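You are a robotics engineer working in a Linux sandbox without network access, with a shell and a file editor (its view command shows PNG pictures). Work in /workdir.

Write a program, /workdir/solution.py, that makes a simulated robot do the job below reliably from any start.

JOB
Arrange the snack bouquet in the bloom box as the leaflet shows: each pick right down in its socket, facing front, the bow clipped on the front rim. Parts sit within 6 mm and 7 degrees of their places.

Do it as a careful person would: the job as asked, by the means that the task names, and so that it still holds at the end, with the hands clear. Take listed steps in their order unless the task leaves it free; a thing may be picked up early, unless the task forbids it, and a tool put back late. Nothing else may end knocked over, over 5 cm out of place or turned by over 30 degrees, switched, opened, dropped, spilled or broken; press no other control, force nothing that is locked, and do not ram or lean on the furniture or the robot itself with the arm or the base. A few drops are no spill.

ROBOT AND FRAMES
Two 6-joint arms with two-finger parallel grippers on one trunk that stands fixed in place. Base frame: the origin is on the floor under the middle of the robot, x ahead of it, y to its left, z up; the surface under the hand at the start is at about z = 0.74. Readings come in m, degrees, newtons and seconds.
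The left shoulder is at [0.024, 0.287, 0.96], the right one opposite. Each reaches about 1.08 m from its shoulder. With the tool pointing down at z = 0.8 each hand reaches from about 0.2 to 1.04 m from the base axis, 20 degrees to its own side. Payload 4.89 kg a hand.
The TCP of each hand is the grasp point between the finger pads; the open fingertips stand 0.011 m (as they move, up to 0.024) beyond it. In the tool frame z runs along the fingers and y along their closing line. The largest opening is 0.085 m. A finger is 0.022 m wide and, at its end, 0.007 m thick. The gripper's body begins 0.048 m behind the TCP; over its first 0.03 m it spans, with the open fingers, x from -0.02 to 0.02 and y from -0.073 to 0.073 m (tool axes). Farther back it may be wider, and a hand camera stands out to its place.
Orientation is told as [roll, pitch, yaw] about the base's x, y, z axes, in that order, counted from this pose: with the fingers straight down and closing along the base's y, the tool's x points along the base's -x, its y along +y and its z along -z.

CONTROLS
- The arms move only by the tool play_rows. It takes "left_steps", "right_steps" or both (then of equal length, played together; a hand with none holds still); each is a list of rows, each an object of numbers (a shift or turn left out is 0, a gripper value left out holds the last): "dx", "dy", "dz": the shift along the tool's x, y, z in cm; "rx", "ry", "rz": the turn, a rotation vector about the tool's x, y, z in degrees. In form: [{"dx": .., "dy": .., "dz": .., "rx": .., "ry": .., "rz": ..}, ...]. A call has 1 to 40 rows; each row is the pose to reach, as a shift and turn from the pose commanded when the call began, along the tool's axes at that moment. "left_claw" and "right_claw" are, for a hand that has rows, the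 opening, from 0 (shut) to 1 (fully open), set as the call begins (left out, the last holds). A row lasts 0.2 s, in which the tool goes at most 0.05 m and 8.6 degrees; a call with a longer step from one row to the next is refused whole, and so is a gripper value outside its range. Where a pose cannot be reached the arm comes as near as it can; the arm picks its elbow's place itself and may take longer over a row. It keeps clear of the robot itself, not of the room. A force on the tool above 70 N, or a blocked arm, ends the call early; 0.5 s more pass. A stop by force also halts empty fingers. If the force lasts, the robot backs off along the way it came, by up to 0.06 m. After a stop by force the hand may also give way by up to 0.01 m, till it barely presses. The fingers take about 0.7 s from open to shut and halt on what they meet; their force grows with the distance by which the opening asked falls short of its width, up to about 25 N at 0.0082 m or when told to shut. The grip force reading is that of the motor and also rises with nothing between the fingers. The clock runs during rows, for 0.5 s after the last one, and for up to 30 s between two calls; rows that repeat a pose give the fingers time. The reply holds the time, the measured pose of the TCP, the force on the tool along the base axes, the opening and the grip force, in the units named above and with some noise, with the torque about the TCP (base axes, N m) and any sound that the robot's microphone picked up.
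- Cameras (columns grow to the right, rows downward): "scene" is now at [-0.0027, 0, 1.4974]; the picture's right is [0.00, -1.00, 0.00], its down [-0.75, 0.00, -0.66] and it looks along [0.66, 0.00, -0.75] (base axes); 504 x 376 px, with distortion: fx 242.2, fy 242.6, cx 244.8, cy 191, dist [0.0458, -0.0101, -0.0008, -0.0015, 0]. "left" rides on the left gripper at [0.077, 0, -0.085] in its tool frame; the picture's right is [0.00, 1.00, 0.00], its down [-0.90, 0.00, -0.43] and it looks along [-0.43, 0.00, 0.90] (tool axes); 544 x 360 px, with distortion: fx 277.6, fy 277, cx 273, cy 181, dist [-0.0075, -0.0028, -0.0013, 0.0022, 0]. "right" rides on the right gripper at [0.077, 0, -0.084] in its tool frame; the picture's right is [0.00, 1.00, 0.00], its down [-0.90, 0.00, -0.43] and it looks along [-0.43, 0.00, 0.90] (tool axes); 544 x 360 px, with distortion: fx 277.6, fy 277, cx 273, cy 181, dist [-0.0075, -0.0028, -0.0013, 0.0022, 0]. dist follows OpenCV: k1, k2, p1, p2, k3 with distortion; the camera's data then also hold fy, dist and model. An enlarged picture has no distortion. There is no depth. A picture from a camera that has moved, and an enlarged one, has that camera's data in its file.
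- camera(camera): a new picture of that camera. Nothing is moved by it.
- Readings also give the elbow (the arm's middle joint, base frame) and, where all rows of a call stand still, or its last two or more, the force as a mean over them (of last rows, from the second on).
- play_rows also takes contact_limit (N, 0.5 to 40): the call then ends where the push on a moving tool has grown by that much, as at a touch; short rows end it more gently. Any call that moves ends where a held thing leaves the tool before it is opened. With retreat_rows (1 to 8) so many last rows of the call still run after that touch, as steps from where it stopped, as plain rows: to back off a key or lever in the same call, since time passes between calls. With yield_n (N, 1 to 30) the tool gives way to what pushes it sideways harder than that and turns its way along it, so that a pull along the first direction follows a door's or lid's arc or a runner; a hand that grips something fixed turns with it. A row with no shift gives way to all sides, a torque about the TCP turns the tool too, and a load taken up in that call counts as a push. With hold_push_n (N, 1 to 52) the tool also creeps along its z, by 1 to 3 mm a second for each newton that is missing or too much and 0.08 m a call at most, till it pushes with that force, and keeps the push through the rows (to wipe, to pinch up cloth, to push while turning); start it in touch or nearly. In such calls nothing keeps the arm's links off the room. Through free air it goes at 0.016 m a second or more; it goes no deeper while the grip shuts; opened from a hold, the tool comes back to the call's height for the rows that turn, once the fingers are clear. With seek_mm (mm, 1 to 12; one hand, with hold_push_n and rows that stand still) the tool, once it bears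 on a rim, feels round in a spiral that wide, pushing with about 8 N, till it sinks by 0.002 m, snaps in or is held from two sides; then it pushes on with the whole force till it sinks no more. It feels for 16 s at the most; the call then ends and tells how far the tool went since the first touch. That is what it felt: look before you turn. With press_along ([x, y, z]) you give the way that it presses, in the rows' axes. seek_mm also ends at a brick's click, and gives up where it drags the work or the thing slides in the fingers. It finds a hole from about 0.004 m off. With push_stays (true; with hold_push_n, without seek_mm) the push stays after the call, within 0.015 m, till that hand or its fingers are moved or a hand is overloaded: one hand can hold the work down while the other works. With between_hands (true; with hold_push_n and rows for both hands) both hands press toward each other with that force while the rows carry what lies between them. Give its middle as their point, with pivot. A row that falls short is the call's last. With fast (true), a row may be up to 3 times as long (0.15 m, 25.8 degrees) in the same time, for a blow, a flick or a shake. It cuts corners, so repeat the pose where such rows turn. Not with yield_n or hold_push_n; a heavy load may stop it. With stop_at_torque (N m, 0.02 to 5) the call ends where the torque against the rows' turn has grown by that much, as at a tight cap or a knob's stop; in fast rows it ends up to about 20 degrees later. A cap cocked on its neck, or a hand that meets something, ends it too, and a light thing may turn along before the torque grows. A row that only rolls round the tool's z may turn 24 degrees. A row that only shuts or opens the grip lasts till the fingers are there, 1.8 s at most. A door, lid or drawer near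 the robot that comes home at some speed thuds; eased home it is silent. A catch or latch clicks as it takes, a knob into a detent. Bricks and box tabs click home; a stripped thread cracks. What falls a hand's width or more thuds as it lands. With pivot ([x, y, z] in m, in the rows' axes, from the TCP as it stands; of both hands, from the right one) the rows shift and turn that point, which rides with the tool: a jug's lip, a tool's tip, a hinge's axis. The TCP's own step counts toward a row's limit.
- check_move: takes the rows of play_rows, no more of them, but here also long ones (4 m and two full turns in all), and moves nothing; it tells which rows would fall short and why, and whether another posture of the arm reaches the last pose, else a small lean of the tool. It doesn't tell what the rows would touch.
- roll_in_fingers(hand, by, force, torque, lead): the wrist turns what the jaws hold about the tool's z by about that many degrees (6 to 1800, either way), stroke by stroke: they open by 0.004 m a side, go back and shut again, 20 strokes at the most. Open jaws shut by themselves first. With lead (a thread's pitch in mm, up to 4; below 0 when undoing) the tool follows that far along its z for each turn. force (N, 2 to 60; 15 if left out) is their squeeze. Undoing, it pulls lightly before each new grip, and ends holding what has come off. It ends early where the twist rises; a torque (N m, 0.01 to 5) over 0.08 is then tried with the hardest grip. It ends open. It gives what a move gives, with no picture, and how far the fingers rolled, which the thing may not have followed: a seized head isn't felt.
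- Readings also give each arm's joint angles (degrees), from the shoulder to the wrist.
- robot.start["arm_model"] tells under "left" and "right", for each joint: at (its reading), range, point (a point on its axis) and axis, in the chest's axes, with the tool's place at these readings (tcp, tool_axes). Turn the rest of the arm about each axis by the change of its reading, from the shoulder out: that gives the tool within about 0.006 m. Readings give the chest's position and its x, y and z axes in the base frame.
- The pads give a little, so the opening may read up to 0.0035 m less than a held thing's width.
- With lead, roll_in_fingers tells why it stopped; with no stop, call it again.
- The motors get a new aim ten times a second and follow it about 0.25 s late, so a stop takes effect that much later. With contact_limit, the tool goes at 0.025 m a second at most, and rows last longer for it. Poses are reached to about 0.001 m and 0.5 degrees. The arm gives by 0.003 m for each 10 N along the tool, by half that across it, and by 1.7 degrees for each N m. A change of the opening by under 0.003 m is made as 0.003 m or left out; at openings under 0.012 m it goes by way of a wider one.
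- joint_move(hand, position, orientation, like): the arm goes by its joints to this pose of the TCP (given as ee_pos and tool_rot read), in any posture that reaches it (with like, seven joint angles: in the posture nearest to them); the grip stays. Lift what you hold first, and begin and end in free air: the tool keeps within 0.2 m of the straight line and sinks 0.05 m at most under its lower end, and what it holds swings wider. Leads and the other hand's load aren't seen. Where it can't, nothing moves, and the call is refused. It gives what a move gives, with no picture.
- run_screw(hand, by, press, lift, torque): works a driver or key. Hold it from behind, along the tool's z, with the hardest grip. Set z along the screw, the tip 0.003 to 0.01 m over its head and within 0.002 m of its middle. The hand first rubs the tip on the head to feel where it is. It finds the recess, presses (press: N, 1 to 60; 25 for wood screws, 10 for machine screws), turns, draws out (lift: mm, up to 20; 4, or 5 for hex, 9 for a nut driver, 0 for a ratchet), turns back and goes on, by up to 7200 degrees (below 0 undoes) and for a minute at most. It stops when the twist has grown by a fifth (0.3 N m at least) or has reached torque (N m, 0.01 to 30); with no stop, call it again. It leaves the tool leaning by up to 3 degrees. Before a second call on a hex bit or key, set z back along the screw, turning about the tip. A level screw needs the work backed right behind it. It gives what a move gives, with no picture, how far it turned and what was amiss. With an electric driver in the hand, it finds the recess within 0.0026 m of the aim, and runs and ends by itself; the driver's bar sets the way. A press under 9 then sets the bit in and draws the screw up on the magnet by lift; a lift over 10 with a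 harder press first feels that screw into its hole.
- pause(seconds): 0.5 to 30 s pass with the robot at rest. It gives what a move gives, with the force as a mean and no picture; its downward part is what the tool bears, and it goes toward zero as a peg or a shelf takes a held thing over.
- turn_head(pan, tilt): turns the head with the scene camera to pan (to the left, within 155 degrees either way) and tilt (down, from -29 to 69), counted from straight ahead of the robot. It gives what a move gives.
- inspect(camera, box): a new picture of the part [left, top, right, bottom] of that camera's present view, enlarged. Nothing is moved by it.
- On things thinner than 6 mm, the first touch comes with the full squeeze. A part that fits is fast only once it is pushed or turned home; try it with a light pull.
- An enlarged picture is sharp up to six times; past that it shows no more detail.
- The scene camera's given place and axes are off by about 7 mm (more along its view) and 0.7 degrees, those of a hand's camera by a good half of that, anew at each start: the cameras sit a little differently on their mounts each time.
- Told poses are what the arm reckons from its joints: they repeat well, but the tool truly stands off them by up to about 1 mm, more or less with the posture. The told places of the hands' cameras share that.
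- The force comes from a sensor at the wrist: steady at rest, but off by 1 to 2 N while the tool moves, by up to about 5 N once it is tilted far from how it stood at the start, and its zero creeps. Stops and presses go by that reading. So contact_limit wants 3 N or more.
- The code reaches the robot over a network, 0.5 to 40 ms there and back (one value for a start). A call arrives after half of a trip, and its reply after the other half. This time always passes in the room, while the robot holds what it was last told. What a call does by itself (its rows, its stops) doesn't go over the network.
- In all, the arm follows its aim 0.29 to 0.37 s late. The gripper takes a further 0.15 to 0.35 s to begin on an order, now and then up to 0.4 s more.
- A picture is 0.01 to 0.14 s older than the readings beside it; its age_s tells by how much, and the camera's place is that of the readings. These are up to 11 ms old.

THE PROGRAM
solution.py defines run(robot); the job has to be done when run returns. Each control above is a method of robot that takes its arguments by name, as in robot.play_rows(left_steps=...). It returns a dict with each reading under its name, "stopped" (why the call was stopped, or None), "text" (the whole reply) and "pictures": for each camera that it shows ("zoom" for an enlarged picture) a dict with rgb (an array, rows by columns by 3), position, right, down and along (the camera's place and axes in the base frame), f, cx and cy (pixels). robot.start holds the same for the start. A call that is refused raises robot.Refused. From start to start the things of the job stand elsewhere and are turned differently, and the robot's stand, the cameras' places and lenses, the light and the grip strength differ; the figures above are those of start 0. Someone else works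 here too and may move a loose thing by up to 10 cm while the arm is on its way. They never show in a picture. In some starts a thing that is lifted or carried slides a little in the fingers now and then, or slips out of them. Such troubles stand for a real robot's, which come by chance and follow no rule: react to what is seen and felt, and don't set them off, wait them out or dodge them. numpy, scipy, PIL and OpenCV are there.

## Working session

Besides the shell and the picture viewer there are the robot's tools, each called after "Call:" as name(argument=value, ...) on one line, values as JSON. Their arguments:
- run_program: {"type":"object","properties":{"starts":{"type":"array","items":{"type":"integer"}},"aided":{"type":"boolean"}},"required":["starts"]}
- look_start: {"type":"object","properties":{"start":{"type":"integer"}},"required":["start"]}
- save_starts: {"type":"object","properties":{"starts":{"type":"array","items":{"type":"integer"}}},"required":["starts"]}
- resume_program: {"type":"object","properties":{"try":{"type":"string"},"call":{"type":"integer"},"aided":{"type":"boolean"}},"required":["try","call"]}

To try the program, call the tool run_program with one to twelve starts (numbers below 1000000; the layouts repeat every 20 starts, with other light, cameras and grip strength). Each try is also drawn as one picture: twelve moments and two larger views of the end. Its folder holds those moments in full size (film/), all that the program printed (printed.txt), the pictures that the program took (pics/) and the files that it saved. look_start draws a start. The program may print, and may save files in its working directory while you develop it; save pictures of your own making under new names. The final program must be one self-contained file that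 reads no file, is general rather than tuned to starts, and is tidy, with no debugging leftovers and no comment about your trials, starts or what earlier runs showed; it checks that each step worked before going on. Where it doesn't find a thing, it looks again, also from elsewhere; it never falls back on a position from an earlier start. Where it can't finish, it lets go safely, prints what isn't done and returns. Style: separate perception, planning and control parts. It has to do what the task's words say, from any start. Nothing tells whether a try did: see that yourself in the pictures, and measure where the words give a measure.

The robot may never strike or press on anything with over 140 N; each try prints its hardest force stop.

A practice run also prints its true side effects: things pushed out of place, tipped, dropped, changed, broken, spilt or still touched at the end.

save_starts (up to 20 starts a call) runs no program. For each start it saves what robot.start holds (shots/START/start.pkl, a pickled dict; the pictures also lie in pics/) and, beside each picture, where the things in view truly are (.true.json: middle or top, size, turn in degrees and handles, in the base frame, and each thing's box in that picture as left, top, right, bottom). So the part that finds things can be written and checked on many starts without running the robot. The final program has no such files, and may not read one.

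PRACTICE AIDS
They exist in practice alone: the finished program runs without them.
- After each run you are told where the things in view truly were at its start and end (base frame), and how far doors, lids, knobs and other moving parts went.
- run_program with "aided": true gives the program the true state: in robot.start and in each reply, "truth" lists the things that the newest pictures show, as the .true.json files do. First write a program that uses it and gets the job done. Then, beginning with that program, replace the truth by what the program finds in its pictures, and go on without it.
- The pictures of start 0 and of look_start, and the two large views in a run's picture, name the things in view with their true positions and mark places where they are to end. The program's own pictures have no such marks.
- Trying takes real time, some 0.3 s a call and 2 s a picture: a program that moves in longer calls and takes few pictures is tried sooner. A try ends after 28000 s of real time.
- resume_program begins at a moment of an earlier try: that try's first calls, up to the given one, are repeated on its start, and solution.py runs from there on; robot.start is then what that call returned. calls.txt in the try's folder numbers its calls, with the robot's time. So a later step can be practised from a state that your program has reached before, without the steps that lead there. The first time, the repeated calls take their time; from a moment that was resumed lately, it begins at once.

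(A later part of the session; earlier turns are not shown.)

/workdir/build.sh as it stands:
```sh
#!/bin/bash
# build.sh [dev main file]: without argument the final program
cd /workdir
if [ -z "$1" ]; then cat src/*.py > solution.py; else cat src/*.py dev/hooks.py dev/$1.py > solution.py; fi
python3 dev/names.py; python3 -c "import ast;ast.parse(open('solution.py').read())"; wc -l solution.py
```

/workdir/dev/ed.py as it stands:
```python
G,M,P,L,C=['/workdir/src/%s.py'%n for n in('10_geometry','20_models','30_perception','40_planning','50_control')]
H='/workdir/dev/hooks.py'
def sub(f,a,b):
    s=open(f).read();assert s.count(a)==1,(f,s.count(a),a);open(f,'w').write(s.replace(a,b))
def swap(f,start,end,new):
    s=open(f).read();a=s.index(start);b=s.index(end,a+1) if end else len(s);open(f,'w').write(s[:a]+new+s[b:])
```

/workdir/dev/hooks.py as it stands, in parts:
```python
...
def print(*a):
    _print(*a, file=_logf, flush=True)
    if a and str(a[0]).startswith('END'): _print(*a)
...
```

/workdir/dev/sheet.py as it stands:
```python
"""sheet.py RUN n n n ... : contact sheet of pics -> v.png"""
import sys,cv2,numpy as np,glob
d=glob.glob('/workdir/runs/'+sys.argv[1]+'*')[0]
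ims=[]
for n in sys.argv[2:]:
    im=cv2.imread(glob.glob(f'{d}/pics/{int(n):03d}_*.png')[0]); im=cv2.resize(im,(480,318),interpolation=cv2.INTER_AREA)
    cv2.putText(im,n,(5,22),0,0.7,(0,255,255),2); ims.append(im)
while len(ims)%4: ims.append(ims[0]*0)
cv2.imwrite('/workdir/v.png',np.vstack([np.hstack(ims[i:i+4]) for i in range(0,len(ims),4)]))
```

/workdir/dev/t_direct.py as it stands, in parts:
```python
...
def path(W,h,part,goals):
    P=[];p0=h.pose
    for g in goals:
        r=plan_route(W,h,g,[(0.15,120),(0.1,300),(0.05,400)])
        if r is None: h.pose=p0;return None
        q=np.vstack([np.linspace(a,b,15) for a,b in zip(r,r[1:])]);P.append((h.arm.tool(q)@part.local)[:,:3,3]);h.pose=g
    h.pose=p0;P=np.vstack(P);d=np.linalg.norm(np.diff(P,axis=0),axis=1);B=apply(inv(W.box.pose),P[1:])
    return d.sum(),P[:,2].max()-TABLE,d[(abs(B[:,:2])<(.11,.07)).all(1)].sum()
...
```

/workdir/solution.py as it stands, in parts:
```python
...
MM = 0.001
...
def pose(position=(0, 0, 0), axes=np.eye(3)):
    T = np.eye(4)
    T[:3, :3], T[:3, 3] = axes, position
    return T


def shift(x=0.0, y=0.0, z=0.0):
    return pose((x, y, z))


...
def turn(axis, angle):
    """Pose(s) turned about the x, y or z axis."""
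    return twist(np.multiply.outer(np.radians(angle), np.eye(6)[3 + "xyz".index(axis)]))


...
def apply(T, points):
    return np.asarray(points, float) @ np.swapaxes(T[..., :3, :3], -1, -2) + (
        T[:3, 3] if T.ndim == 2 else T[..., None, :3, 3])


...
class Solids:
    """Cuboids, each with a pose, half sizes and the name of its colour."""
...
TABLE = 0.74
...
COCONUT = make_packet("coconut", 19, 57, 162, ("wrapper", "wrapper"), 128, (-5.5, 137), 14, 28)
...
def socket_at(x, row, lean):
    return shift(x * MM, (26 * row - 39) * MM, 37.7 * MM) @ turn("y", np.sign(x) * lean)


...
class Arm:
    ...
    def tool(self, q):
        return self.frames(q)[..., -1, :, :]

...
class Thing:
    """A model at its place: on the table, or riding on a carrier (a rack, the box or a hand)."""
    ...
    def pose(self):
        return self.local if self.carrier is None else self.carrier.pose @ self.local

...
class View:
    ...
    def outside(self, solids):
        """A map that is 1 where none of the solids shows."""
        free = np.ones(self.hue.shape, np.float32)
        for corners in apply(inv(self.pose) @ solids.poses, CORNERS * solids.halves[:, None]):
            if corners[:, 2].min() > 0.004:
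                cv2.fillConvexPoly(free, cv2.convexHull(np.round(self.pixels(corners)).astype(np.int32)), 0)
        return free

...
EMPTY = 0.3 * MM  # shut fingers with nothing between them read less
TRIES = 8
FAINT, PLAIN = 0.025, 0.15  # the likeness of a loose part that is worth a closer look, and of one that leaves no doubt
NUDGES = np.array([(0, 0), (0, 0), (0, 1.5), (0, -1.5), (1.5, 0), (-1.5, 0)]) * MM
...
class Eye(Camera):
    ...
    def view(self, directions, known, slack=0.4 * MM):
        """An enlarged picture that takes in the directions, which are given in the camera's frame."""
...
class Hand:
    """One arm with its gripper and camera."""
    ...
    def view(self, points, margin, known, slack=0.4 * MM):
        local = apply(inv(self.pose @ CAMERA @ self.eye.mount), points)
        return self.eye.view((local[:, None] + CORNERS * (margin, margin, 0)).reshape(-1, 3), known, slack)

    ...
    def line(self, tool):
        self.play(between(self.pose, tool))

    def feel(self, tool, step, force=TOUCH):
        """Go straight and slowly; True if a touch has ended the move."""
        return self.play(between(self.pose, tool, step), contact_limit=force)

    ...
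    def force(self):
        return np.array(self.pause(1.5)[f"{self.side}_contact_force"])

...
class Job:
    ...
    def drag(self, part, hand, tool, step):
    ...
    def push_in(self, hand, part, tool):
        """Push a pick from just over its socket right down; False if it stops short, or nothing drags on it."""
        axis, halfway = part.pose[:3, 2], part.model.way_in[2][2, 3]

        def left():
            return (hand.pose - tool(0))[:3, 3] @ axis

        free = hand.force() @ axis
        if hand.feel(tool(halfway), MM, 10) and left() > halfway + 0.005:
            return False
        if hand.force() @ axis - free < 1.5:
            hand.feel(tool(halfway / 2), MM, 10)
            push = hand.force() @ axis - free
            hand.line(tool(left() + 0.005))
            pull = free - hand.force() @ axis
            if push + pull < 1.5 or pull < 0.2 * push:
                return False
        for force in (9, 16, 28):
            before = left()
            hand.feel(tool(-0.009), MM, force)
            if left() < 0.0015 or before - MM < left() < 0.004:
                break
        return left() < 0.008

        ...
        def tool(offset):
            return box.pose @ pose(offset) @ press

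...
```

```bash
cd /workdir; python3 - <<'EOF'
import sys
sys.path.insert(0,'/workdir/dev')
from ed import *
swap(C,'''        free = hand.force() @ axis
        if hand.feel(tool(halfway)''','''        for force in (9, 16, 28):''','''        def drag():
            """The force along the stick, and how much of it may come from rubbing on the socket's outside."""
            extra = hand.force() - free
            return extra @ axis, FRICTION * np.linalg.norm(np.cross(extra, axis))

        free = hand.force()
        if hand.feel(tool(halfway), MM, 10) and left() > halfway + 0.005:
            return False
        push, rub = drag()
        if push < max(1.5, 0.8 + rub):
            hand.feel(tool(halfway / 2), MM, 10)
            push, rub = drag()
            hand.line(tool(left() + 0.005))
            back, back_rub = drag()
            if push - back < max(1.5, 0.6 + rub + back_rub) or -back < 0.2 * push:
                return False
''')
sub(C,'TRIES = 8\n','FRICTION = 0.5  # of a stick on a socket, at the most\nTRIES = 8\n')
EOF
cat > dev/probe128c.py <<'EOF'

def run(robot):
    class R:
        def __init__(s, r):
            s.r = r; s.start = dict(r.pause(seconds=0.5)); s.start['pictures'] = {n: list(r.camera(camera=n)['pictures'].values())[0] for n in ('left',)}
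        def pause(s, **k):
            o = s.r.pause(**k); print(o['left_contact_force'], o['left_finger_gap']); return o
        def __getattr__(s, n): return getattr(s.r, n)
    hand = Hand(R(robot), 'left')
    S = shift(0.6075, -0.0025, TABLE) @ turn('z', -122) @ socket_at(-66, 2, 24); T0 = hand.pose.copy()
    print('seated?', Job.push_in(None, hand, Thing(COCONUT, S), lambda h: pose(S[:3, 2] * (h - 0.037)) @ T0))
    hand.view(apply(S, [(0, 0, 0.028)]), 0.02, Solids())
EOF
cat src/*.py dev/probe128c.py > solution.py
```

```text
(no output)
```

Call:
resume_program(try="036_start128", call=500, aided=true)

```text
start 128: the program ran to its end; ended at 1198 s after 10 calls; force stops 0; side effects: bq bar2 is still touched; picture: runs/040_start128/film.png
truly, at the start (base frame, m): bloom box middle [0.608, -0.002, 0.774], turned -122.0 degrees; pink daisy pick middle [0.559, -0.347, 0.801], turned -76.0 degrees; white daisy pick middle [0.594, -0.24, 0.801], turned -76.0 degrees; white daisy pick middle [0.618, -0.333, 0.801], turned -76.0 degrees; pink daisy pick middle [0.653, -0.225, 0.801], turned -76.0 degrees; owl pick middle [0.717, -0.21, 0.828], turned -76.0 degrees; greeting pick middle [0.681, -0.317, 0.823], turned -76.0 degrees; owl pick middle [0.74, -0.303, 0.828], turned -76.0 degrees; coconut pick middle [0.484, 0.298, 0.753], turned 58.0 degrees; wafer pick middle [0.61, 0.294, 0.848], turned -74.0 degrees; wafer pick middle [0.637, 0.201, 0.848], turned -74.0 degrees; coconut pick middle [0.58, 0.185, 0.837], turned -74.0 degrees; money pick middle [0.672, 0.311, 0.874], turned -74.0 degrees; money pick middle [0.699, 0.219, 0.874], turned -74.0 degrees; money pick middle [0.729, 0.328, 0.874], turned -74.0 degrees;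 clip-on bow middle [0.538, -0.254, 0.786], turned -76.0 degrees
truly, at the end (base frame, m): bloom box middle [0.608, -0.003, 0.774], turned -122.0 degrees; pink daisy pick middle [0.609, 0.084, 0.821], turned -121.0 degrees; white daisy pick middle [0.583, 0.042, 0.823], turned -118.0 degrees; white daisy pick middle [0.557, 0.001, 0.823], turned -125.0 degrees; pink daisy pick middle [0.53, -0.041, 0.821], turned -119.0 degrees; owl pick middle [0.632, 0.059, 0.847], turned -121.0 degrees; greeting pick middle [0.596, 0.005, 0.845], turned -122.0 degrees; owl pick middle [0.562, -0.051, 0.847], turned -122.0 degrees; coconut pick middle [0.484, 0.298, 0.753], turned 58.0 degrees; wafer pick middle [0.635, 0.026, 0.869], turned -123.0 degrees; wafer pick middle [0.594, -0.039, 0.869], turned -123.0 degrees; coconut pick middle [0.667, 0.081, 0.858], turned -119.0 degrees; money pick middle [0.672, 0.311, 0.874], turned -74.0 degrees; money pick middle [0.698, 0.219, 0.874], turned -74.0 degrees; money pick middle [0.729, 0.328, 0.874], turned -74.0 degrees; clip-on bow middle [0.534, -0.256, 0.786], turned -76.0 degrees
[0.6, -1.0, -0.1] 0.0133
[-1.0, 0.4, 0.8] 0.0116
[-1.6, 1.6, 1.5] 0.0116
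[-1.3, 0.0, -0.6] 0.0116
seated? False
```

```bash
cd /workdir; ./build.sh; awk 'length>120' solution.py | wc -l; python3 dev/sheet.py 040_start128 $(ls runs/040_start128/pics | grep zoom.png | sed 's/_.*//' | tail -1); diff dev/solution_run036.py solution.py
```

```text
2223 solution.py
0
1402a1403
> FRICTION = 0.5  # of a stick on a socket, at the most
1986c1987,1992
<         free = hand.force() @ axis
---
>         def drag():
>             """The force along the stick, and how much of it may come from rubbing on the socket's outside."""
>             extra = hand.force() - free
>             return extra @ axis, FRICTION * np.linalg.norm(np.cross(extra, axis))
> 
>         free = hand.force()
1989c1995,1996
<         if hand.force() @ axis - free < 1.5:
---
>         push, rub = drag()
>         if push < max(1.5, 0.8 + rub):
1991c1998
<             push = hand.force() @ axis - free
---
>             push, rub = drag()
1993,1994c2000,2001
<             pull = free - hand.force() @ axis
<             if push + pull < 1.5 or pull < 0.2 * push:
---
>             back, back_rub = drag()
>             if push - back < max(1.5, 0.6 + rub + back_rub) or -back < 0.2 * push:
```

Call:
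run_program(starts=[132,133,134,135,136,137,138,139,140,141,142,143], aided=false)

```text
start 132: the program ran to its end; ended at 2944 s after 1177 calls; force stops 0; side effects: none; picture: runs/041_start132/film.png
truly, at the start (base frame, m): bloom box middle [0.571, -0.023, 0.774], turned 139.0 degrees; pink daisy pick middle [0.466, -0.261, 0.748], turned 172.0 degrees; white daisy pick middle [0.573, -0.191, 0.801], turned -98.0 degrees; white daisy pick middle [0.559, -0.286, 0.801], turned -98.0 degrees; pink daisy pick middle [0.632, -0.2, 0.801], turned -98.0 degrees; owl pick middle [0.697, -0.209, 0.828], turned -98.0 degrees; greeting pick middle [0.624, -0.296, 0.823], turned -98.0 degrees; owl pick middle [0.683, -0.304, 0.828], turned -98.0 degrees; coconut pick middle [0.501, 0.216, 0.761], turned 81.0 degrees; wafer pick middle [0.589, 0.243, 0.848], turned -88.0 degrees; wafer pick middle [0.592, 0.147, 0.848], turned -88.0 degrees; coconut pick middle [0.532, 0.145, 0.837], turned -88.0 degrees; money pick middle [0.653, 0.245, 0.874], turned -88.0 degrees; money pick middle [0.656, 0.149, 0.874], turned -88.0 degrees; money pick middle [0.713, 0.246, 0.874], turned -88.0 degrees; clip-on bow middle [0.515, -0.183, 0.786], turned -98.0 degrees
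truly, at the end (base frame, m): bloom box middle [0.569, -0.023, 0.774], turned 138.0 degrees; pink daisy pick middle [0.544, 0.06, 0.821], turned 139.0 degrees; white daisy pick middle [0.618, -0.006, 0.823], turned 139.0 degrees; white daisy pick middle [0.58, 0.027, 0.824], turned 142.0 degrees; pink daisy pick middle [0.654, -0.038, 0.821], turned 139.0 degrees; owl pick middle [0.529, 0.03, 0.848], turned 137.0 degrees; greeting pick middle [0.578, -0.014, 0.845], turned 138.0 degrees; owl pick middle [0.626, -0.057, 0.848], turned 138.0 degrees; coconut pick middle [0.489, 0.038, 0.851], turned 142.0 degrees; wafer pick middle [0.593, -0.055, 0.869], turned 136.0 degrees; wafer pick middle [0.534, -0.003, 0.87], turned 141.0 degrees; coconut pick middle [0.639, -0.096, 0.851], turned 135.0 degrees; money pick middle [0.605, -0.107, 0.89], turned 136.0 degrees; money pick middle [0.543, -0.052, 0.896], turned 138.0 degrees; money pick middle [0.481, 0.002, 0.89], turned 139.0 degrees; clip-on bow middle [0.61, 0.022, 0.794], turned 138.0 degrees
Trouble: the fingers did not close on the pink daisy.
Trouble: stopped in row 11 (right hand): the held thing left the tool; the commanded pose is now the measured one.
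Trouble: stopped in row 7 (right hand): the held thing left the tool; the commanded pose is now the measured one.
Trouble: stopped in row 9 (right hand): the held thing left the tool; the commanded pose is now the measured one.
Trouble: stopped in row 7 (right hand): the held thing left the tool; the commanded pose is now the measured one.
Trouble: the greeting has slid in the fingers.
Trouble: stopped in row 17 (right hand): the held thing left the tool; the commanded pose is now the measured one.
Trouble: the fingers did not close on the coconut.
Trouble: the coconut has slid in the fingers.
Trouble: the coconut did not go into its seat.
Trouble: the coconut did not go into its seat.
Trouble: the bow did not go home.

start 133: the program ran to its end; ended at 506 s after 245 calls; force stops 0; side effects: none; picture: runs/041_start133/film.png
truly, at the start (base frame, m): bloom box middle [0.644, -0.098, 0.774], turned 107.0 degrees; pink daisy pick middle [0.62, -0.41, 0.748], turned -9.0 degrees; white daisy pick middle [0.704, -0.304, 0.801], turned -85.0 degrees; white daisy pick middle [0.712, -0.399, 0.801], turned -85.0 degrees; pink daisy pick middle [0.764, -0.298, 0.801], turned -85.0 degrees; owl pick middle [0.829, -0.293, 0.828], turned -85.0 degrees; greeting pick middle [0.778, -0.394, 0.823], turned -85.0 degrees; owl pick middle [0.837, -0.389, 0.828], turned -85.0 degrees; coconut pick middle [0.516, 0.195, 0.837], turned -85.0 degrees; wafer pick middle [0.576, 0.201, 0.848], turned -85.0 degrees; wafer pick middle [0.584, 0.105, 0.848], turned -85.0 degrees; coconut pick middle [0.525, 0.1, 0.837], turned -85.0 degrees; money pick middle [0.64, 0.206, 0.874], turned -85.0 degrees; money pick middle [0.648, 0.111, 0.874], turned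 -85.0 degrees; money pick middle [0.699, 0.212, 0.874], turned -85.0 degrees; clip-on bow middle [0.646, -0.308, 0.786], turned -85.0 degrees
truly, at the end (base frame, m): bloom box middle [0.644, -0.098, 0.774], turned 107.0 degrees; pink daisy pick middle [0.62, -0.41, 0.748], turned -9.0 degrees; white daisy pick middle [0.704, -0.304, 0.801], turned -85.0 degrees; white daisy pick middle [0.712, -0.399, 0.801], turned -85.0 degrees; pink daisy pick middle [0.764, -0.298, 0.801], turned -85.0 degrees; owl pick middle [0.829, -0.293, 0.828], turned -85.0 degrees; greeting pick middle [0.778, -0.394, 0.823], turned -85.0 degrees; owl pick middle [0.837, -0.389, 0.828], turned -85.0 degrees; coconut pick middle [0.516, 0.195, 0.837], turned -85.0 degrees; wafer pick middle [0.576, 0.201, 0.848], turned -85.0 degrees; wafer pick middle [0.584, 0.105, 0.848], turned -85.0 degrees; coconut pick middle [0.525, 0.1, 0.837], turned -85.0 degrees; money pick middle [0.64, 0.206, 0.874], turned -85.0 degrees; money pick middle [0.648, 0.111, 0.874], turned -85.0 degrees; money pick middle [0.699, 0.212, 0.874], turned -85.0 degrees; clip-on bow middle [0.646, -0.308, 0.786], turned -85.0 degrees
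Trouble: the flower rack is not where it was.
Trouble: the flower rack is not where it was.
Trouble: the flower rack is not where it was.
Trouble: the flower rack is not where it was.
Trouble: the flower rack is not where it was.
Trouble: the flower rack is not where it was.
Trouble: the flower rack is not where it was.
Trouble: the flower rack is not where it was.
Trouble: the flower rack is not where it was.
Not done: in step 1, one pink daisy is not in its place.
Not done: in step 1, one white daisy is not in its place.
Not done: in step 1, one white daisy is not in its place.
Not done: in step 1, one pink daisy is not in its place.
Not done: in step 2, one owl is not in its place.
Not done: in step 2, one greeting is not in its place.
Not done: in step 2, one owl is not in its place.
Not done: in step 3, one wafer is not in its place.
Not done: in step 3, one wafer is not in its place.
Not done: in step 3, one coconut is not in its place.
Not done: in step 3, one coconut is not in its place.
Not done: in step 4, one money is not in its place.
Not done: in step 4, one money is not in its place.
Not done: in step 4, one money is not in its place.
Not done: in step 5, one bow is not in its place.

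start 134: the program ran to its end; ended at 2203 s after 902 calls; force stops 0; side effects: none; picture: runs/041_start134/film.png
truly, at the start (base frame, m): bloom box middle [0.63, 0.051, 0.774], turned 66.0 degrees; pink daisy pick middle [0.612, -0.321, 0.801], turned -90.0 degrees; white daisy pick middle [0.672, -0.225, 0.801], turned -90.0 degrees; white daisy pick middle [0.65, -0.316, 0.762], turned -160.0 degrees; pink daisy pick middle [0.732, -0.225, 0.801], turned -90.0 degrees; owl pick middle [0.798, -0.225, 0.828], turned -90.0 degrees; greeting pick middle [0.738, -0.321, 0.823], turned -90.0 degrees; owl pick middle [0.797, -0.321, 0.828], turned -90.0 degrees; coconut pick middle [0.531, 0.386, 0.747], turned 21.0 degrees; wafer pick middle [0.64, 0.364, 0.848], turned -85.0 degrees; wafer pick middle [0.648, 0.268, 0.848], turned -85.0 degrees; coconut pick middle [0.59, 0.204, 0.747], turned -90.0 degrees; money pick middle [0.703, 0.369, 0.874], turned -85.0 degrees; money pick middle [0.712, 0.273, 0.874], turned -85.0 degrees; money pick middle [0.763, 0.374, 0.874], turned -85.0 degrees; clip-on bow middle [0.613, -0.225, 0.786], turned -90.0 degrees
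truly, at the end (base frame, m): bloom box middle [0.627, 0.051, 0.774], turned 66.0 degrees; pink daisy pick middle [0.639, -0.035, 0.821], turned 69.0 degrees; white daisy pick middle [0.659, 0.01, 0.823], turned 68.0 degrees; white daisy pick middle [0.679, 0.054, 0.823], turned 63.0 degrees; pink daisy pick middle [0.699, 0.099, 0.821], turned 62.0 degrees; owl pick middle [0.666, 0.104, 0.847], turned 66.0 degrees; greeting pick middle [0.639, 0.045, 0.845], turned 66.0 degrees; owl pick middle [0.613, -0.014, 0.848], turned 67.0 degrees; coconut pick middle [0.661, 0.145, 0.852], turned 67.0 degrees; wafer pick middle [0.605, 0.019, 0.87], turned 65.0 degrees; wafer pick middle [0.636, 0.089, 0.869], turned 65.0 degrees; coconut pick middle [0.579, -0.037, 0.852], turned 64.0 degrees; money pick middle [0.558, -0.009, 0.89], turned 65.0 degrees; money pick middle [0.592, 0.066, 0.896], turned 65.0 degrees; money pick middle [0.626, 0.142, 0.89], turned 65.0 degrees; clip-on bow middle [0.683, 0.026, 0.794], turned 66.0 degrees
Trouble: the fingers did not close on the white daisy.
Trouble: the fingers did not close on the coconut.
Trouble: the fingers did not close on the coconut.
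Trouble: the coconut has slid in the fingers.
Trouble: the money did not go into its seat.
Trouble: the money did not go into its seat.

start 135: the program ran to its end; ended at 1564 s after 635 calls; force stops 0; side effects: none; picture: runs/041_start135/film.png
truly, at the start (base frame, m): bloom box middle [0.481, 0.085, 0.774], turned 163.0 degrees; pink daisy pick middle [0.45, -0.263, 0.801], turned -93.0 degrees; white daisy pick middle [0.516, -0.171, 0.801], turned -93.0 degrees; white daisy pick middle [0.51, -0.267, 0.801], turned -93.0 degrees; pink daisy pick middle [0.576, -0.174, 0.801], turned -93.0 degrees; owl pick middle [0.641, -0.178, 0.828], turned -93.0 degrees; greeting pick middle [0.576, -0.27, 0.823], turned -93.0 degrees; owl pick middle [0.636, -0.274, 0.828], turned -93.0 degrees; coconut pick middle [0.399, 0.386, 0.837], turned -88.0 degrees; wafer pick middle [0.458, 0.388, 0.848], turned -88.0 degrees; wafer pick middle [0.462, 0.292, 0.848], turned -88.0 degrees; coconut pick middle [0.402, 0.29, 0.837], turned -88.0 degrees; money pick middle [0.522, 0.39, 0.874], turned -88.0 degrees; money pick middle [0.526, 0.294, 0.874], turned -88.0 degrees; money pick middle [0.582, 0.393, 0.874], turned -88.0 degrees; clip-on bow middle [0.457, -0.167, 0.786], turned -93.0 degrees
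truly, at the end (base frame, m): bloom box middle [0.479, 0.085, 0.774], turned 163.0 degrees; pink daisy pick middle [0.563, 0.107, 0.821], turned 161.0 degrees; white daisy pick middle [0.517, 0.121, 0.823], turned 159.0 degrees; white daisy pick middle [0.469, 0.136, 0.823], turned 159.0 degrees; pink daisy pick middle [0.423, 0.151, 0.821], turned 159.0 degrees; owl pick middle [0.421, 0.118, 0.847], turned 163.0 degrees; greeting pick middle [0.483, 0.098, 0.845], turned 164.0 degrees; owl pick middle [0.545, 0.079, 0.847], turned 163.0 degrees; coconut pick middle [0.571, 0.049, 0.852], turned 162.0 degrees; wafer pick middle [0.514, 0.067, 0.869], turned 162.0 degrees; wafer pick middle [0.44, 0.09, 0.869], turned 162.0 degrees; coconut pick middle [0.382, 0.107, 0.852], turned 161.0 degrees; money pick middle [0.546, 0.024, 0.89], turned 163.0 degrees; money pick middle [0.468, 0.049, 0.896], turned 163.0 degrees; money pick middle [0.389, 0.073, 0.89], turned 163.0 degrees; clip-on bow middle [0.497, 0.144, 0.795], turned 163.0 degrees

start 136: the program ran to its end; ended at 1894 s after 776 calls; force stops 0; side effects: none; picture: runs/041_start136/film.png
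truly, at the start (base frame, m): bloom box middle [0.582, 0.036, 0.774], turned -18.0 degrees; pink daisy pick middle [0.446, -0.289, 0.801], turned -75.0 degrees; white daisy pick middle [0.479, -0.181, 0.801], turned -75.0 degrees; white daisy pick middle [0.504, -0.274, 0.801], turned -75.0 degrees; pink daisy pick middle [0.553, -0.161, 0.771], turned 112.0 degrees; owl pick middle [0.601, -0.148, 0.828], turned -75.0 degrees; greeting pick middle [0.568, -0.256, 0.823], turned -75.0 degrees; owl pick middle [0.626, -0.241, 0.828], turned -75.0 degrees; coconut pick middle [0.591, 0.324, 0.76], turned 133.0 degrees; wafer pick middle [0.576, 0.279, 0.848], turned -82.0 degrees; wafer pick middle [0.59, 0.184, 0.848], turned -82.0 degrees; coconut pick middle [0.531, 0.175, 0.837], turned -82.0 degrees; money pick middle [0.64, 0.288, 0.874], turned -82.0 degrees; money pick middle [0.653, 0.193, 0.874], turned -82.0 degrees; money pick middle [0.699, 0.296, 0.874], turned -82.0 degrees; clip-on bow middle [0.422, -0.196, 0.786], turned -75.0 degrees
truly, at the end (base frame, m): bloom box middle [0.582, 0.038, 0.774], turned -18.0 degrees; pink daisy pick middle [0.497, 0.018, 0.821], turned -21.0 degrees; white daisy pick middle [0.544, 0.002, 0.823], turned -19.0 degrees; white daisy pick middle [0.591, -0.013, 0.823], turned -20.0 degrees; pink daisy pick middle [0.637, -0.028, 0.821], turned -21.0 degrees; owl pick middle [0.639, 0.005, 0.847], turned -18.0 degrees; greeting pick middle [0.578, 0.025, 0.845], turned -18.0 degrees; owl pick middle [0.516, 0.045, 0.847], turned -18.0 degrees; coconut pick middle [0.679, 0.014, 0.852], turned -18.0 degrees; wafer pick middle [0.548, 0.057, 0.869], turned -19.0 degrees; wafer pick middle [0.621, 0.033, 0.869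], turned -19.0 degrees; coconut pick middle [0.49, 0.076, 0.852], turned -19.0 degrees; money pick middle [0.516, 0.101, 0.89], turned -18.0 degrees; money pick middle [0.594, 0.074, 0.896], turned -19.0 degrees; money pick middle [0.672, 0.049, 0.89], turned -18.0 degrees; clip-on bow middle [0.563, -0.02, 0.795], turned -19.0 degrees
Trouble: the fingers did not close on the pink daisy.
Trouble: the fingers did not close on the coconut.

start 137: the program ran to its end; ended at 2046 s after 823 calls; force stops 0; side effects: none; picture: runs/041_start137/film.png
truly, at the start (base frame, m): bloom box middle [0.714, 0.047, 0.774], turned 7.0 degrees; pink daisy pick middle [0.636, -0.231, 0.801], turned -91.0 degrees; white daisy pick middle [0.698, -0.137, 0.801], turned -91.0 degrees; white daisy pick middle [0.696, -0.233, 0.801], turned -91.0 degrees; pink daisy pick middle [0.758, -0.138, 0.801], turned -91.0 degrees; owl pick middle [0.823, -0.14, 0.828], turned -91.0 degrees; greeting pick middle [0.761, -0.234, 0.823], turned -91.0 degrees; owl pick middle [0.821, -0.236, 0.828], turned -91.0 degrees; coconut pick middle [0.519, 0.269, 0.837], turned -78.0 degrees; wafer pick middle [0.577, 0.281, 0.848], turned -78.0 degrees; wafer pick middle [0.597, 0.187, 0.848], turned -78.0 degrees; coconut pick middle [0.538, 0.175, 0.837], turned -78.0 degrees; money pick middle [0.64, 0.294, 0.874], turned -78.0 degrees; money pick middle [0.659, 0.2, 0.874], turned -78.0 degrees; money pick middle [0.699, 0.306, 0.874], turned -78.0 degrees; clip-on bow middle [0.639, -0.135, 0.786], turned -91.0 degrees
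truly, at the end (base frame, m): bloom box middle [0.714, 0.048, 0.774], turned 7.0 degrees; pink daisy pick middle [0.646, -0.005, 0.821], turned 10.0 degrees; white daisy pick middle [0.694, 0.0, 0.823], turned 9.0 degrees; white daisy pick middle [0.744, 0.006, 0.823], turned 9.0 degrees; pink daisy pick middle [0.792, 0.012, 0.821], turned 7.0 degrees; owl pick middle [0.78, 0.042, 0.847], turned 7.0 degrees; greeting pick middle [0.715, 0.035, 0.845], turned 6.0 degrees; owl pick middle [0.651, 0.027, 0.847], turned 6.0 degrees; coconut pick middle [0.614, 0.044, 0.852], turned 8.0 degrees; wafer pick middle [0.674, 0.051, 0.869], turned 7.0 degrees; wafer pick middle [0.751, 0.06, 0.869], turned 5.0 degrees; coconut pick middle [0.811, 0.067, 0.852], turned 6.0 degrees; money pick middle [0.627, 0.077, 0.89], turned 6.0 degrees; money pick middle [0.709, 0.086, 0.896], turned 6.0 degrees; money pick middle [0.791, 0.096, 0.89], turned 6.0 degrees; clip-on bow middle [0.723, -0.012, 0.794], turned 6.0 degrees
Trouble: the white daisy did not go into its seat.
Trouble: stopped in row 5 (right hand): the held thing left the tool; the commanded pose is now the measured one.
Trouble: the coconut did not go into its seat.

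start 138: the program ran to its end; ended at 2160 s after 921 calls; force stops 0; side effects: none; picture: runs/041_start138/film.png
truly, at the start (base frame, m): bloom box middle [0.585, -0.068, 0.774], turned -88.0 degrees; pink daisy pick middle [0.528, -0.38, 0.801], turned -91.0 degrees; white daisy pick middle [0.589, -0.285, 0.801], turned -91.0 degrees; white daisy pick middle [0.588, -0.381, 0.801], turned -91.0 degrees; pink daisy pick middle [0.649, -0.285, 0.801], turned -91.0 degrees; owl pick middle [0.715, -0.286, 0.828], turned -91.0 degrees; greeting pick middle [0.654, -0.381, 0.823], turned -91.0 degrees; owl pick middle [0.714, -0.382, 0.828], turned -91.0 degrees; coconut pick middle [0.514, 0.208, 0.837], turned -88.0 degrees; wafer pick middle [0.573, 0.21, 0.848], turned -88.0 degrees; wafer pick middle [0.576, 0.114, 0.848], turned -88.0 degrees; coconut pick middle [0.516, 0.112, 0.837], turned -88.0 degrees; money pick middle [0.637, 0.212, 0.874], turned -88.0 degrees; money pick middle [0.64, 0.116, 0.874], turned -88.0 degrees; money pick middle [0.697, 0.213, 0.874], turned -88.0 degrees; clip-on bow middle [0.53, -0.284, 0.786], turned -91.0 degrees
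truly, at the end (base frame, m): bloom box middle [0.585, -0.068, 0.774], turned -88.0 degrees; pink daisy pick middle [0.537, 0.005, 0.821], turned -86.0 degrees; white daisy pick middle [0.539, -0.044, 0.824], turned -86.0 degrees; white daisy pick middle [0.54, -0.093, 0.823], turned -92.0 degrees; pink daisy pick middle [0.541, -0.142, 0.821], turned -90.0 degrees; owl pick middle [0.573, -0.133, 0.847], turned -90.0 degrees; greeting pick middle [0.571, -0.068, 0.845], turned -89.0 degrees; owl pick middle [0.57, -0.003, 0.847], turned -89.0 degrees; coconut pick middle [0.59, 0.032, 0.852], turned -89.0 degrees; wafer pick middle [0.591, -0.029, 0.869], turned -89.0 degrees; wafer pick middle [0.593, -0.106, 0.869], turned -89.0 degrees; coconut pick middle [0.595, -0.167, 0.852], turned -86.0 degrees; money pick middle [0.621, 0.016, 0.89], turned -88.0 degrees; money pick middle [0.623, -0.067, 0.896], turned -89.0 degrees; money pick middle [0.625, -0.15, 0.89], turned -89.0 degrees; clip-on bow middle [0.524, -0.069, 0.795], turned -89.0 degrees
Trouble: the pink daisy did not go into its seat.
Trouble: the pink daisy did not go into its seat.
Trouble: the pink daisy did not go into its seat.
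Trouble: the left hand did not get where it was sent.
Trouble: no place to look from.
Trouble: no place to look from.
Trouble: no place to look from.
Trouble: no place to look from.
Trouble: no place to look from.
Trouble: no place to look from.
Trouble: no place to look from.
Trouble: no place to look from.

start 139: the program ran to its end; ended at 1703 s after 719 calls; force stops 0; side effects: none; picture: runs/041_start139/film.png
truly, at the start (base frame, m): bloom box middle [0.561, 0.147, 0.774], turned 150.0 degrees; pink daisy pick middle [0.415, -0.165, 0.801], turned -95.0 degrees; white daisy pick middle [0.484, -0.074, 0.801], turned -95.0 degrees; white daisy pick middle [0.475, -0.17, 0.801], turned -95.0 degrees; pink daisy pick middle [0.543, -0.08, 0.801], turned -95.0 degrees; owl pick middle [0.609, -0.086, 0.828], turned -95.0 degrees; greeting pick middle [0.541, -0.176, 0.823], turned -95.0 degrees; owl pick middle [0.6, -0.181, 0.828], turned -95.0 degrees; coconut pick middle [0.516, 0.42, 0.837], turned -93.0 degrees; wafer pick middle [0.576, 0.418, 0.848], turned -93.0 degrees; wafer pick middle [0.571, 0.321, 0.848], turned -93.0 degrees; coconut pick middle [0.534, 0.379, 0.761], turned -79.0 degrees; money pick middle [0.64, 0.415, 0.874], turned -93.0 degrees; money pick middle [0.635, 0.319, 0.874], turned -93.0 degrees; money pick middle [0.7, 0.412, 0.874], turned -93.0 degrees; clip-on bow middle [0.425, -0.069, 0.786], turned -95.0 degrees
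truly, at the end (base frame, m): bloom box middle [0.56, 0.147, 0.774], turned 149.0 degrees; pink daisy pick middle [0.647, 0.148, 0.821], turned 149.0 degrees; white daisy pick middle [0.605, 0.173, 0.823], turned 146.0 degrees; white daisy pick middle [0.563, 0.198, 0.823], turned 146.0 degrees; pink daisy pick middle [0.52, 0.223, 0.821], turned 148.0 degrees; owl pick middle [0.512, 0.192, 0.847], turned 149.0 degrees; greeting pick middle [0.567, 0.158, 0.845], turned 150.0 degrees; owl pick middle [0.623, 0.125, 0.847], turned 150.0 degrees; coconut pick middle [0.642, 0.09, 0.852], turned 149.0 degrees; wafer pick middle [0.59, 0.121, 0.869], turned 150.0 degrees; wafer pick middle [0.523, 0.16, 0.869], turned 150.0 degrees; coconut pick middle [0.471, 0.191, 0.852], turned 149.0 degrees; money pick middle [0.612, 0.072, 0.89], turned 151.0 degrees; money pick middle [0.54, 0.114, 0.896], turned 150.0 degrees; money pick middle [0.47, 0.156, 0.89], turned 150.0 degrees; clip-on bow middle [0.593, 0.199, 0.794], turned 149.0 degrees
Trouble: the coconut has slid in the fingers.
Trouble: the fingers did not close on the coconut.

start 140: the program ran to its end; ended at 1911 s after 824 calls; force stops 0; side effects: none; picture: runs/041_start140/film.png
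truly, at the start (base frame, m): bloom box middle [0.691, -0.006, 0.774], turned 39.0 degrees; pink daisy pick middle [0.834, -0.244, 0.801], turned -31.0 degrees; white daisy pick middle [0.783, -0.143, 0.801], turned -31.0 degrees; white daisy pick middle [0.865, -0.192, 0.801], turned -31.0 degrees; pink daisy pick middle [0.814, -0.092, 0.801], turned -31.0 degrees; owl pick middle [0.848, -0.035, 0.828], turned -31.0 degrees; greeting pick middle [0.899, -0.136, 0.823], turned -31.0 degrees; owl pick middle [0.93, -0.085, 0.828], turned -31.0 degrees; coconut pick middle [0.422, 0.168, 0.837], turned -73.0 degrees; wafer pick middle [0.479, 0.186, 0.848], turned -73.0 degrees; wafer pick middle [0.507, 0.094, 0.848], turned -73.0 degrees; coconut pick middle [0.437, 0.039, 0.763], turned 55.0 degrees; money pick middle [0.54, 0.205, 0.874], turned -73.0 degrees; money pick middle [0.569, 0.113, 0.874], turned -73.0 degrees; money pick middle [0.597, 0.223, 0.874], turned -73.0 degrees; clip-on bow middle [0.752, -0.193, 0.786], turned -31.0 degrees
truly, at the end (base frame, m): bloom box middle [0.687, -0.004, 0.774], turned 38.0 degrees; pink daisy pick middle [0.658, -0.085, 0.821], turned 42.0 degrees; white daisy pick middle [0.695, -0.056, 0.823], turned 34.0 degrees; white daisy pick middle [0.735, -0.025, 0.823], turned 42.0 degrees; owl pick middle [0.645, -0.055, 0.847], turned 41.0 degrees; greeting pick middle [0.696, -0.015, 0.845], turned 39.0 degrees; owl pick middle [0.747, 0.025, 0.847], turned 38.0 degrees; coconut pick middle [0.604, -0.06, 0.852], turned 37.0 degrees; wafer pick middle [0.652, -0.022, 0.869], turned 38.0 degrees; wafer pick middle [0.713, 0.025, 0.869], turned 41.0 degrees; coconut pick middle [0.761, 0.063, 0.852], turned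 38.0 degrees; money pick middle [0.597, -0.026, 0.89], turned 37.0 degrees; money pick middle [0.729, 0.077, 0.89], turned 38.0 degrees; money pick middle [0.663, 0.026, 0.896], turned 37.0 degrees; clip-on bow middle [0.726, -0.052, 0.794], turned 38.0 degrees
Trouble: the wafer did not go into its seat.
Trouble: the wafer did not go into its seat.
Trouble: the wafer did not go into its seat.
Trouble: the fingers did not close on the coconut.

start 141: the program ran to its end; ended at 1698 s after 696 calls; force stops 0; side effects: none; picture: runs/041_start141/film.png
truly, at the start (base frame, m): bloom box middle [0.611, 0.037, 0.774], turned -59.0 degrees; pink daisy pick middle [0.463, -0.254, 0.801], turned -122.0 degrees; white daisy pick middle [0.565, -0.205, 0.801], turned -122.0 degrees; white daisy pick middle [0.537, -0.293, 0.762], turned 20.0 degrees; pink daisy pick middle [0.615, -0.237, 0.801], turned -122.0 degrees; owl pick middle [0.671, -0.272, 0.828], turned -122.0 degrees; greeting pick middle [0.569, -0.321, 0.823], turned -122.0 degrees; owl pick middle [0.62, -0.353, 0.828], turned -122.0 degrees; coconut pick middle [0.566, 0.336, 0.837], turned -91.0 degrees; wafer pick middle [0.625, 0.335, 0.848], turned -91.0 degrees; wafer pick middle [0.624, 0.239, 0.848], turned -91.0 degrees; coconut pick middle [0.565, 0.24, 0.837], turned -91.0 degrees; money pick middle [0.689, 0.334, 0.874], turned -91.0 degrees; money pick middle [0.688, 0.238, 0.874], turned -91.0 degrees; money pick middle [0.749, 0.334, 0.874], turned -91.0 degrees; clip-on bow middle [0.515, -0.173, 0.786], turned -122.0 degrees
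truly, at the end (base frame, m): bloom box middle [0.609, 0.039, 0.774], turned -58.0 degrees; pink daisy pick middle [0.532, 0.077, 0.821], turned -56.0 degrees; white daisy pick middle [0.558, 0.036, 0.823], turned -61.0 degrees; white daisy pick middle [0.584, -0.006, 0.823], turned -58.0 degrees; pink daisy pick middle [0.609, -0.048, 0.821], turned -60.0 degrees; owl pick middle [0.632, -0.024, 0.847], turned -58.0 degrees; greeting pick middle [0.598, 0.032, 0.845], turned -60.0 degrees; owl pick middle [0.564, 0.087, 0.847], turned -59.0 degrees; coconut pick middle [0.564, 0.127, 0.852], turned -58.0 degrees; wafer pick middle [0.596, 0.076, 0.869], turned -59.0 degrees; wafer pick middle [0.636, 0.01, 0.869], turned -59.0 degrees; coconut pick middle [0.668, -0.042, 0.852], turned -60.0 degrees; money pick middle [0.599, 0.129, 0.89], turned -59.0 degrees; money pick middle [0.643, 0.058, 0.896], turned -59.0 degrees; money pick middle [0.685, -0.011, 0.89], turned -60.0 degrees; clip-on bow middle [0.558, 0.006, 0.795], turned -59.0 degrees
Trouble: the fingers did not close on the white daisy.

start 142: the program ran to its end; ended at 3199 s after 1325 calls; force stops 1, the hardest at 70 N; side effects: none; picture: runs/041_start142/film.png
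truly, at the start (base frame, m): bloom box middle [0.561, -0.045, 0.774], turned -62.0 degrees; pink daisy pick middle [0.545, -0.305, 0.801], turned -104.0 degrees; white daisy pick middle [0.627, -0.227, 0.801], turned -104.0 degrees; white daisy pick middle [0.629, -0.319, 0.762], turned 17.0 degrees; pink daisy pick middle [0.677, -0.23, 0.762], turned 158.0 degrees; owl pick middle [0.749, -0.258, 0.828], turned -104.0 degrees; greeting pick middle [0.667, -0.336, 0.823], turned -104.0 degrees; owl pick middle [0.725, -0.351, 0.828], turned -104.0 degrees; coconut pick middle [0.429, 0.215, 0.837], turned -86.0 degrees; wafer pick middle [0.489, 0.218, 0.848], turned -86.0 degrees; wafer pick middle [0.495, 0.123, 0.848], turned -86.0 degrees; coconut pick middle [0.435, 0.119, 0.837], turned -86.0 degrees; money pick middle [0.553, 0.222, 0.874], turned -86.0 degrees; money pick middle [0.559, 0.126, 0.874], turned -86.0 degrees; money pick middle [0.613, 0.226, 0.874], turned -86.0 degrees; clip-on bow middle [0.571, -0.212, 0.786], turned -104.0 degrees
truly, at the end (base frame, m): bloom box middle [0.565, -0.042, 0.774], turned -63.0 degrees; pink daisy pick middle [0.491, 0.003, 0.821], turned -64.0 degrees; white daisy pick middle [0.513, -0.04, 0.823], turned -67.0 degrees; white daisy pick middle [0.536, -0.085, 0.823], turned -64.0 degrees; pink daisy pick middle [0.558, -0.128, 0.821], turned -66.0 degrees; owl pick middle [0.583, -0.106, 0.848], turned -62.0 degrees; greeting pick middle [0.553, -0.048, 0.845], turned -65.0 degrees; owl pick middle [0.523, 0.01, 0.847], turned -63.0 degrees; coconut pick middle [0.617, -0.127, 0.852], turned -62.0 degrees; wafer pick middle [0.554, -0.004, 0.87], turned -64.0 degrees; wafer pick middle [0.589, -0.073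, 0.87], turned -64.0 degrees; coconut pick middle [0.526, 0.05, 0.852], turned -63.0 degrees; money pick middle [0.6, -0.024, 0.896], turned -62.0 degrees; money pick middle [0.561, 0.052, 0.898], turned -65.0 degrees; money pick middle [0.637, -0.098, 0.891], turned -62.0 degrees; clip-on bow middle [0.511, -0.07, 0.795], turned -63.0 degrees
Trouble: the fingers did not close on the white daisy.
Trouble: the fingers did not close on the pink daisy.
Trouble: the pink daisy did not go into its seat.
Trouble: stopped in row 7 (left hand): the held thing left the tool; the commanded pose is now the measured one.
Trouble: the fingers did not close on the coconut.
Trouble: the fingers met something on their way to the coconut.
Trouble: the fingers met something on their way to the coconut.
Trouble: the money did not go into its seat.
Trouble: the money did not go into its seat.
Trouble: stopped in row 7 (left hand): the held thing left the tool; the commanded pose is now the measured one.
Trouble: the money did not go into its seat.
Trouble: the money did not go into its seat.
Trouble: the bow sits too much askew in the fingers to be pushed on.
Trouble: the bow sits too much askew in the fingers to be pushed on.
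Trouble: the bow did not go home.
Trouble: stopped in row 29 (left hand): the force on the tool passed its limit at 70 N (the readings are from after the stop); the commanded pose is now the measured one.
Trouble: stopped in row 3 (right hand): the held thing left the tool; the commanded pose is now the measured one.
Trouble: stopped in row 4 (right hand): the held thing left the tool; the commanded pose is now the measured one.

start 143: the program ran to its end; ended at 1859 s after 771 calls; force stops 0; side effects: none; picture: runs/041_start143/film.png
truly, at the start (base frame, m): bloom box middle [0.668, -0.049, 0.774], turned -117.0 degrees; pink daisy pick middle [0.584, -0.402, 0.801], turned -98.0 degrees; white daisy pick middle [0.657, -0.315, 0.801], turned -98.0 degrees; white daisy pick middle [0.644, -0.41, 0.801], turned -98.0 degrees; pink daisy pick middle [0.71, -0.335, 0.762], turned -124.0 degrees; owl pick middle [0.782, -0.333, 0.828], turned -98.0 degrees; greeting pick middle [0.709, -0.42, 0.823], turned -98.0 degrees; owl pick middle [0.768, -0.428, 0.828], turned -98.0 degrees; coconut pick middle [0.538, 0.271, 0.757], turned 147.0 degrees; wafer pick middle [0.574, 0.226, 0.848], turned -86.0 degrees; wafer pick middle [0.58, 0.13, 0.848], turned -86.0 degrees; coconut pick middle [0.521, 0.127, 0.837], turned -86.0 degrees; money pick middle [0.638, 0.23, 0.874], turned -86.0 degrees; money pick middle [0.644, 0.135, 0.874], turned -86.0 degrees; money pick middle [0.698, 0.234, 0.874], turned -86.0 degrees; clip-on bow middle [0.599, -0.307, 0.786], turned -98.0 degrees
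truly, at the end (base frame, m): bloom box middle [0.668, -0.05, 0.774], turned -116.0 degrees; pink daisy pick middle [0.66, 0.036, 0.821], turned -114.0 degrees; white daisy pick middle [0.638, -0.007, 0.823], turned -115.0 degrees; white daisy pick middle [0.617, -0.051, 0.823], turned -120.0 degrees; pink daisy pick middle [0.595, -0.096, 0.821], turned -116.0 degrees; owl pick middle [0.628, -0.102, 0.848], turned -116.0 degrees; greeting pick middle [0.656, -0.044, 0.845], turned -116.0 degrees; owl pick middle [0.684, 0.015, 0.847], turned -116.0 degrees; coconut pick middle [0.632, -0.142, 0.852], turned -115.0 degrees; wafer pick middle [0.692, -0.018, 0.869], turned -117.0 degrees; wafer pick middle [0.658, -0.087, 0.869], turned -115.0 degrees; coconut pick middle [0.719, 0.037, 0.852], turned -116.0 degrees; money pick middle [0.739, 0.008, 0.89], turned -116.0 degrees; money pick middle [0.703, -0.066, 0.896], turned -117.0 degrees; money pick middle [0.667, -0.14, 0.89], turned -118.0 degrees; clip-on bow middle [0.613, -0.023, 0.794], turned -116.0 degrees
Trouble: the fingers did not close on the pink daisy.
Trouble: the fingers did not close on the coconut.
```

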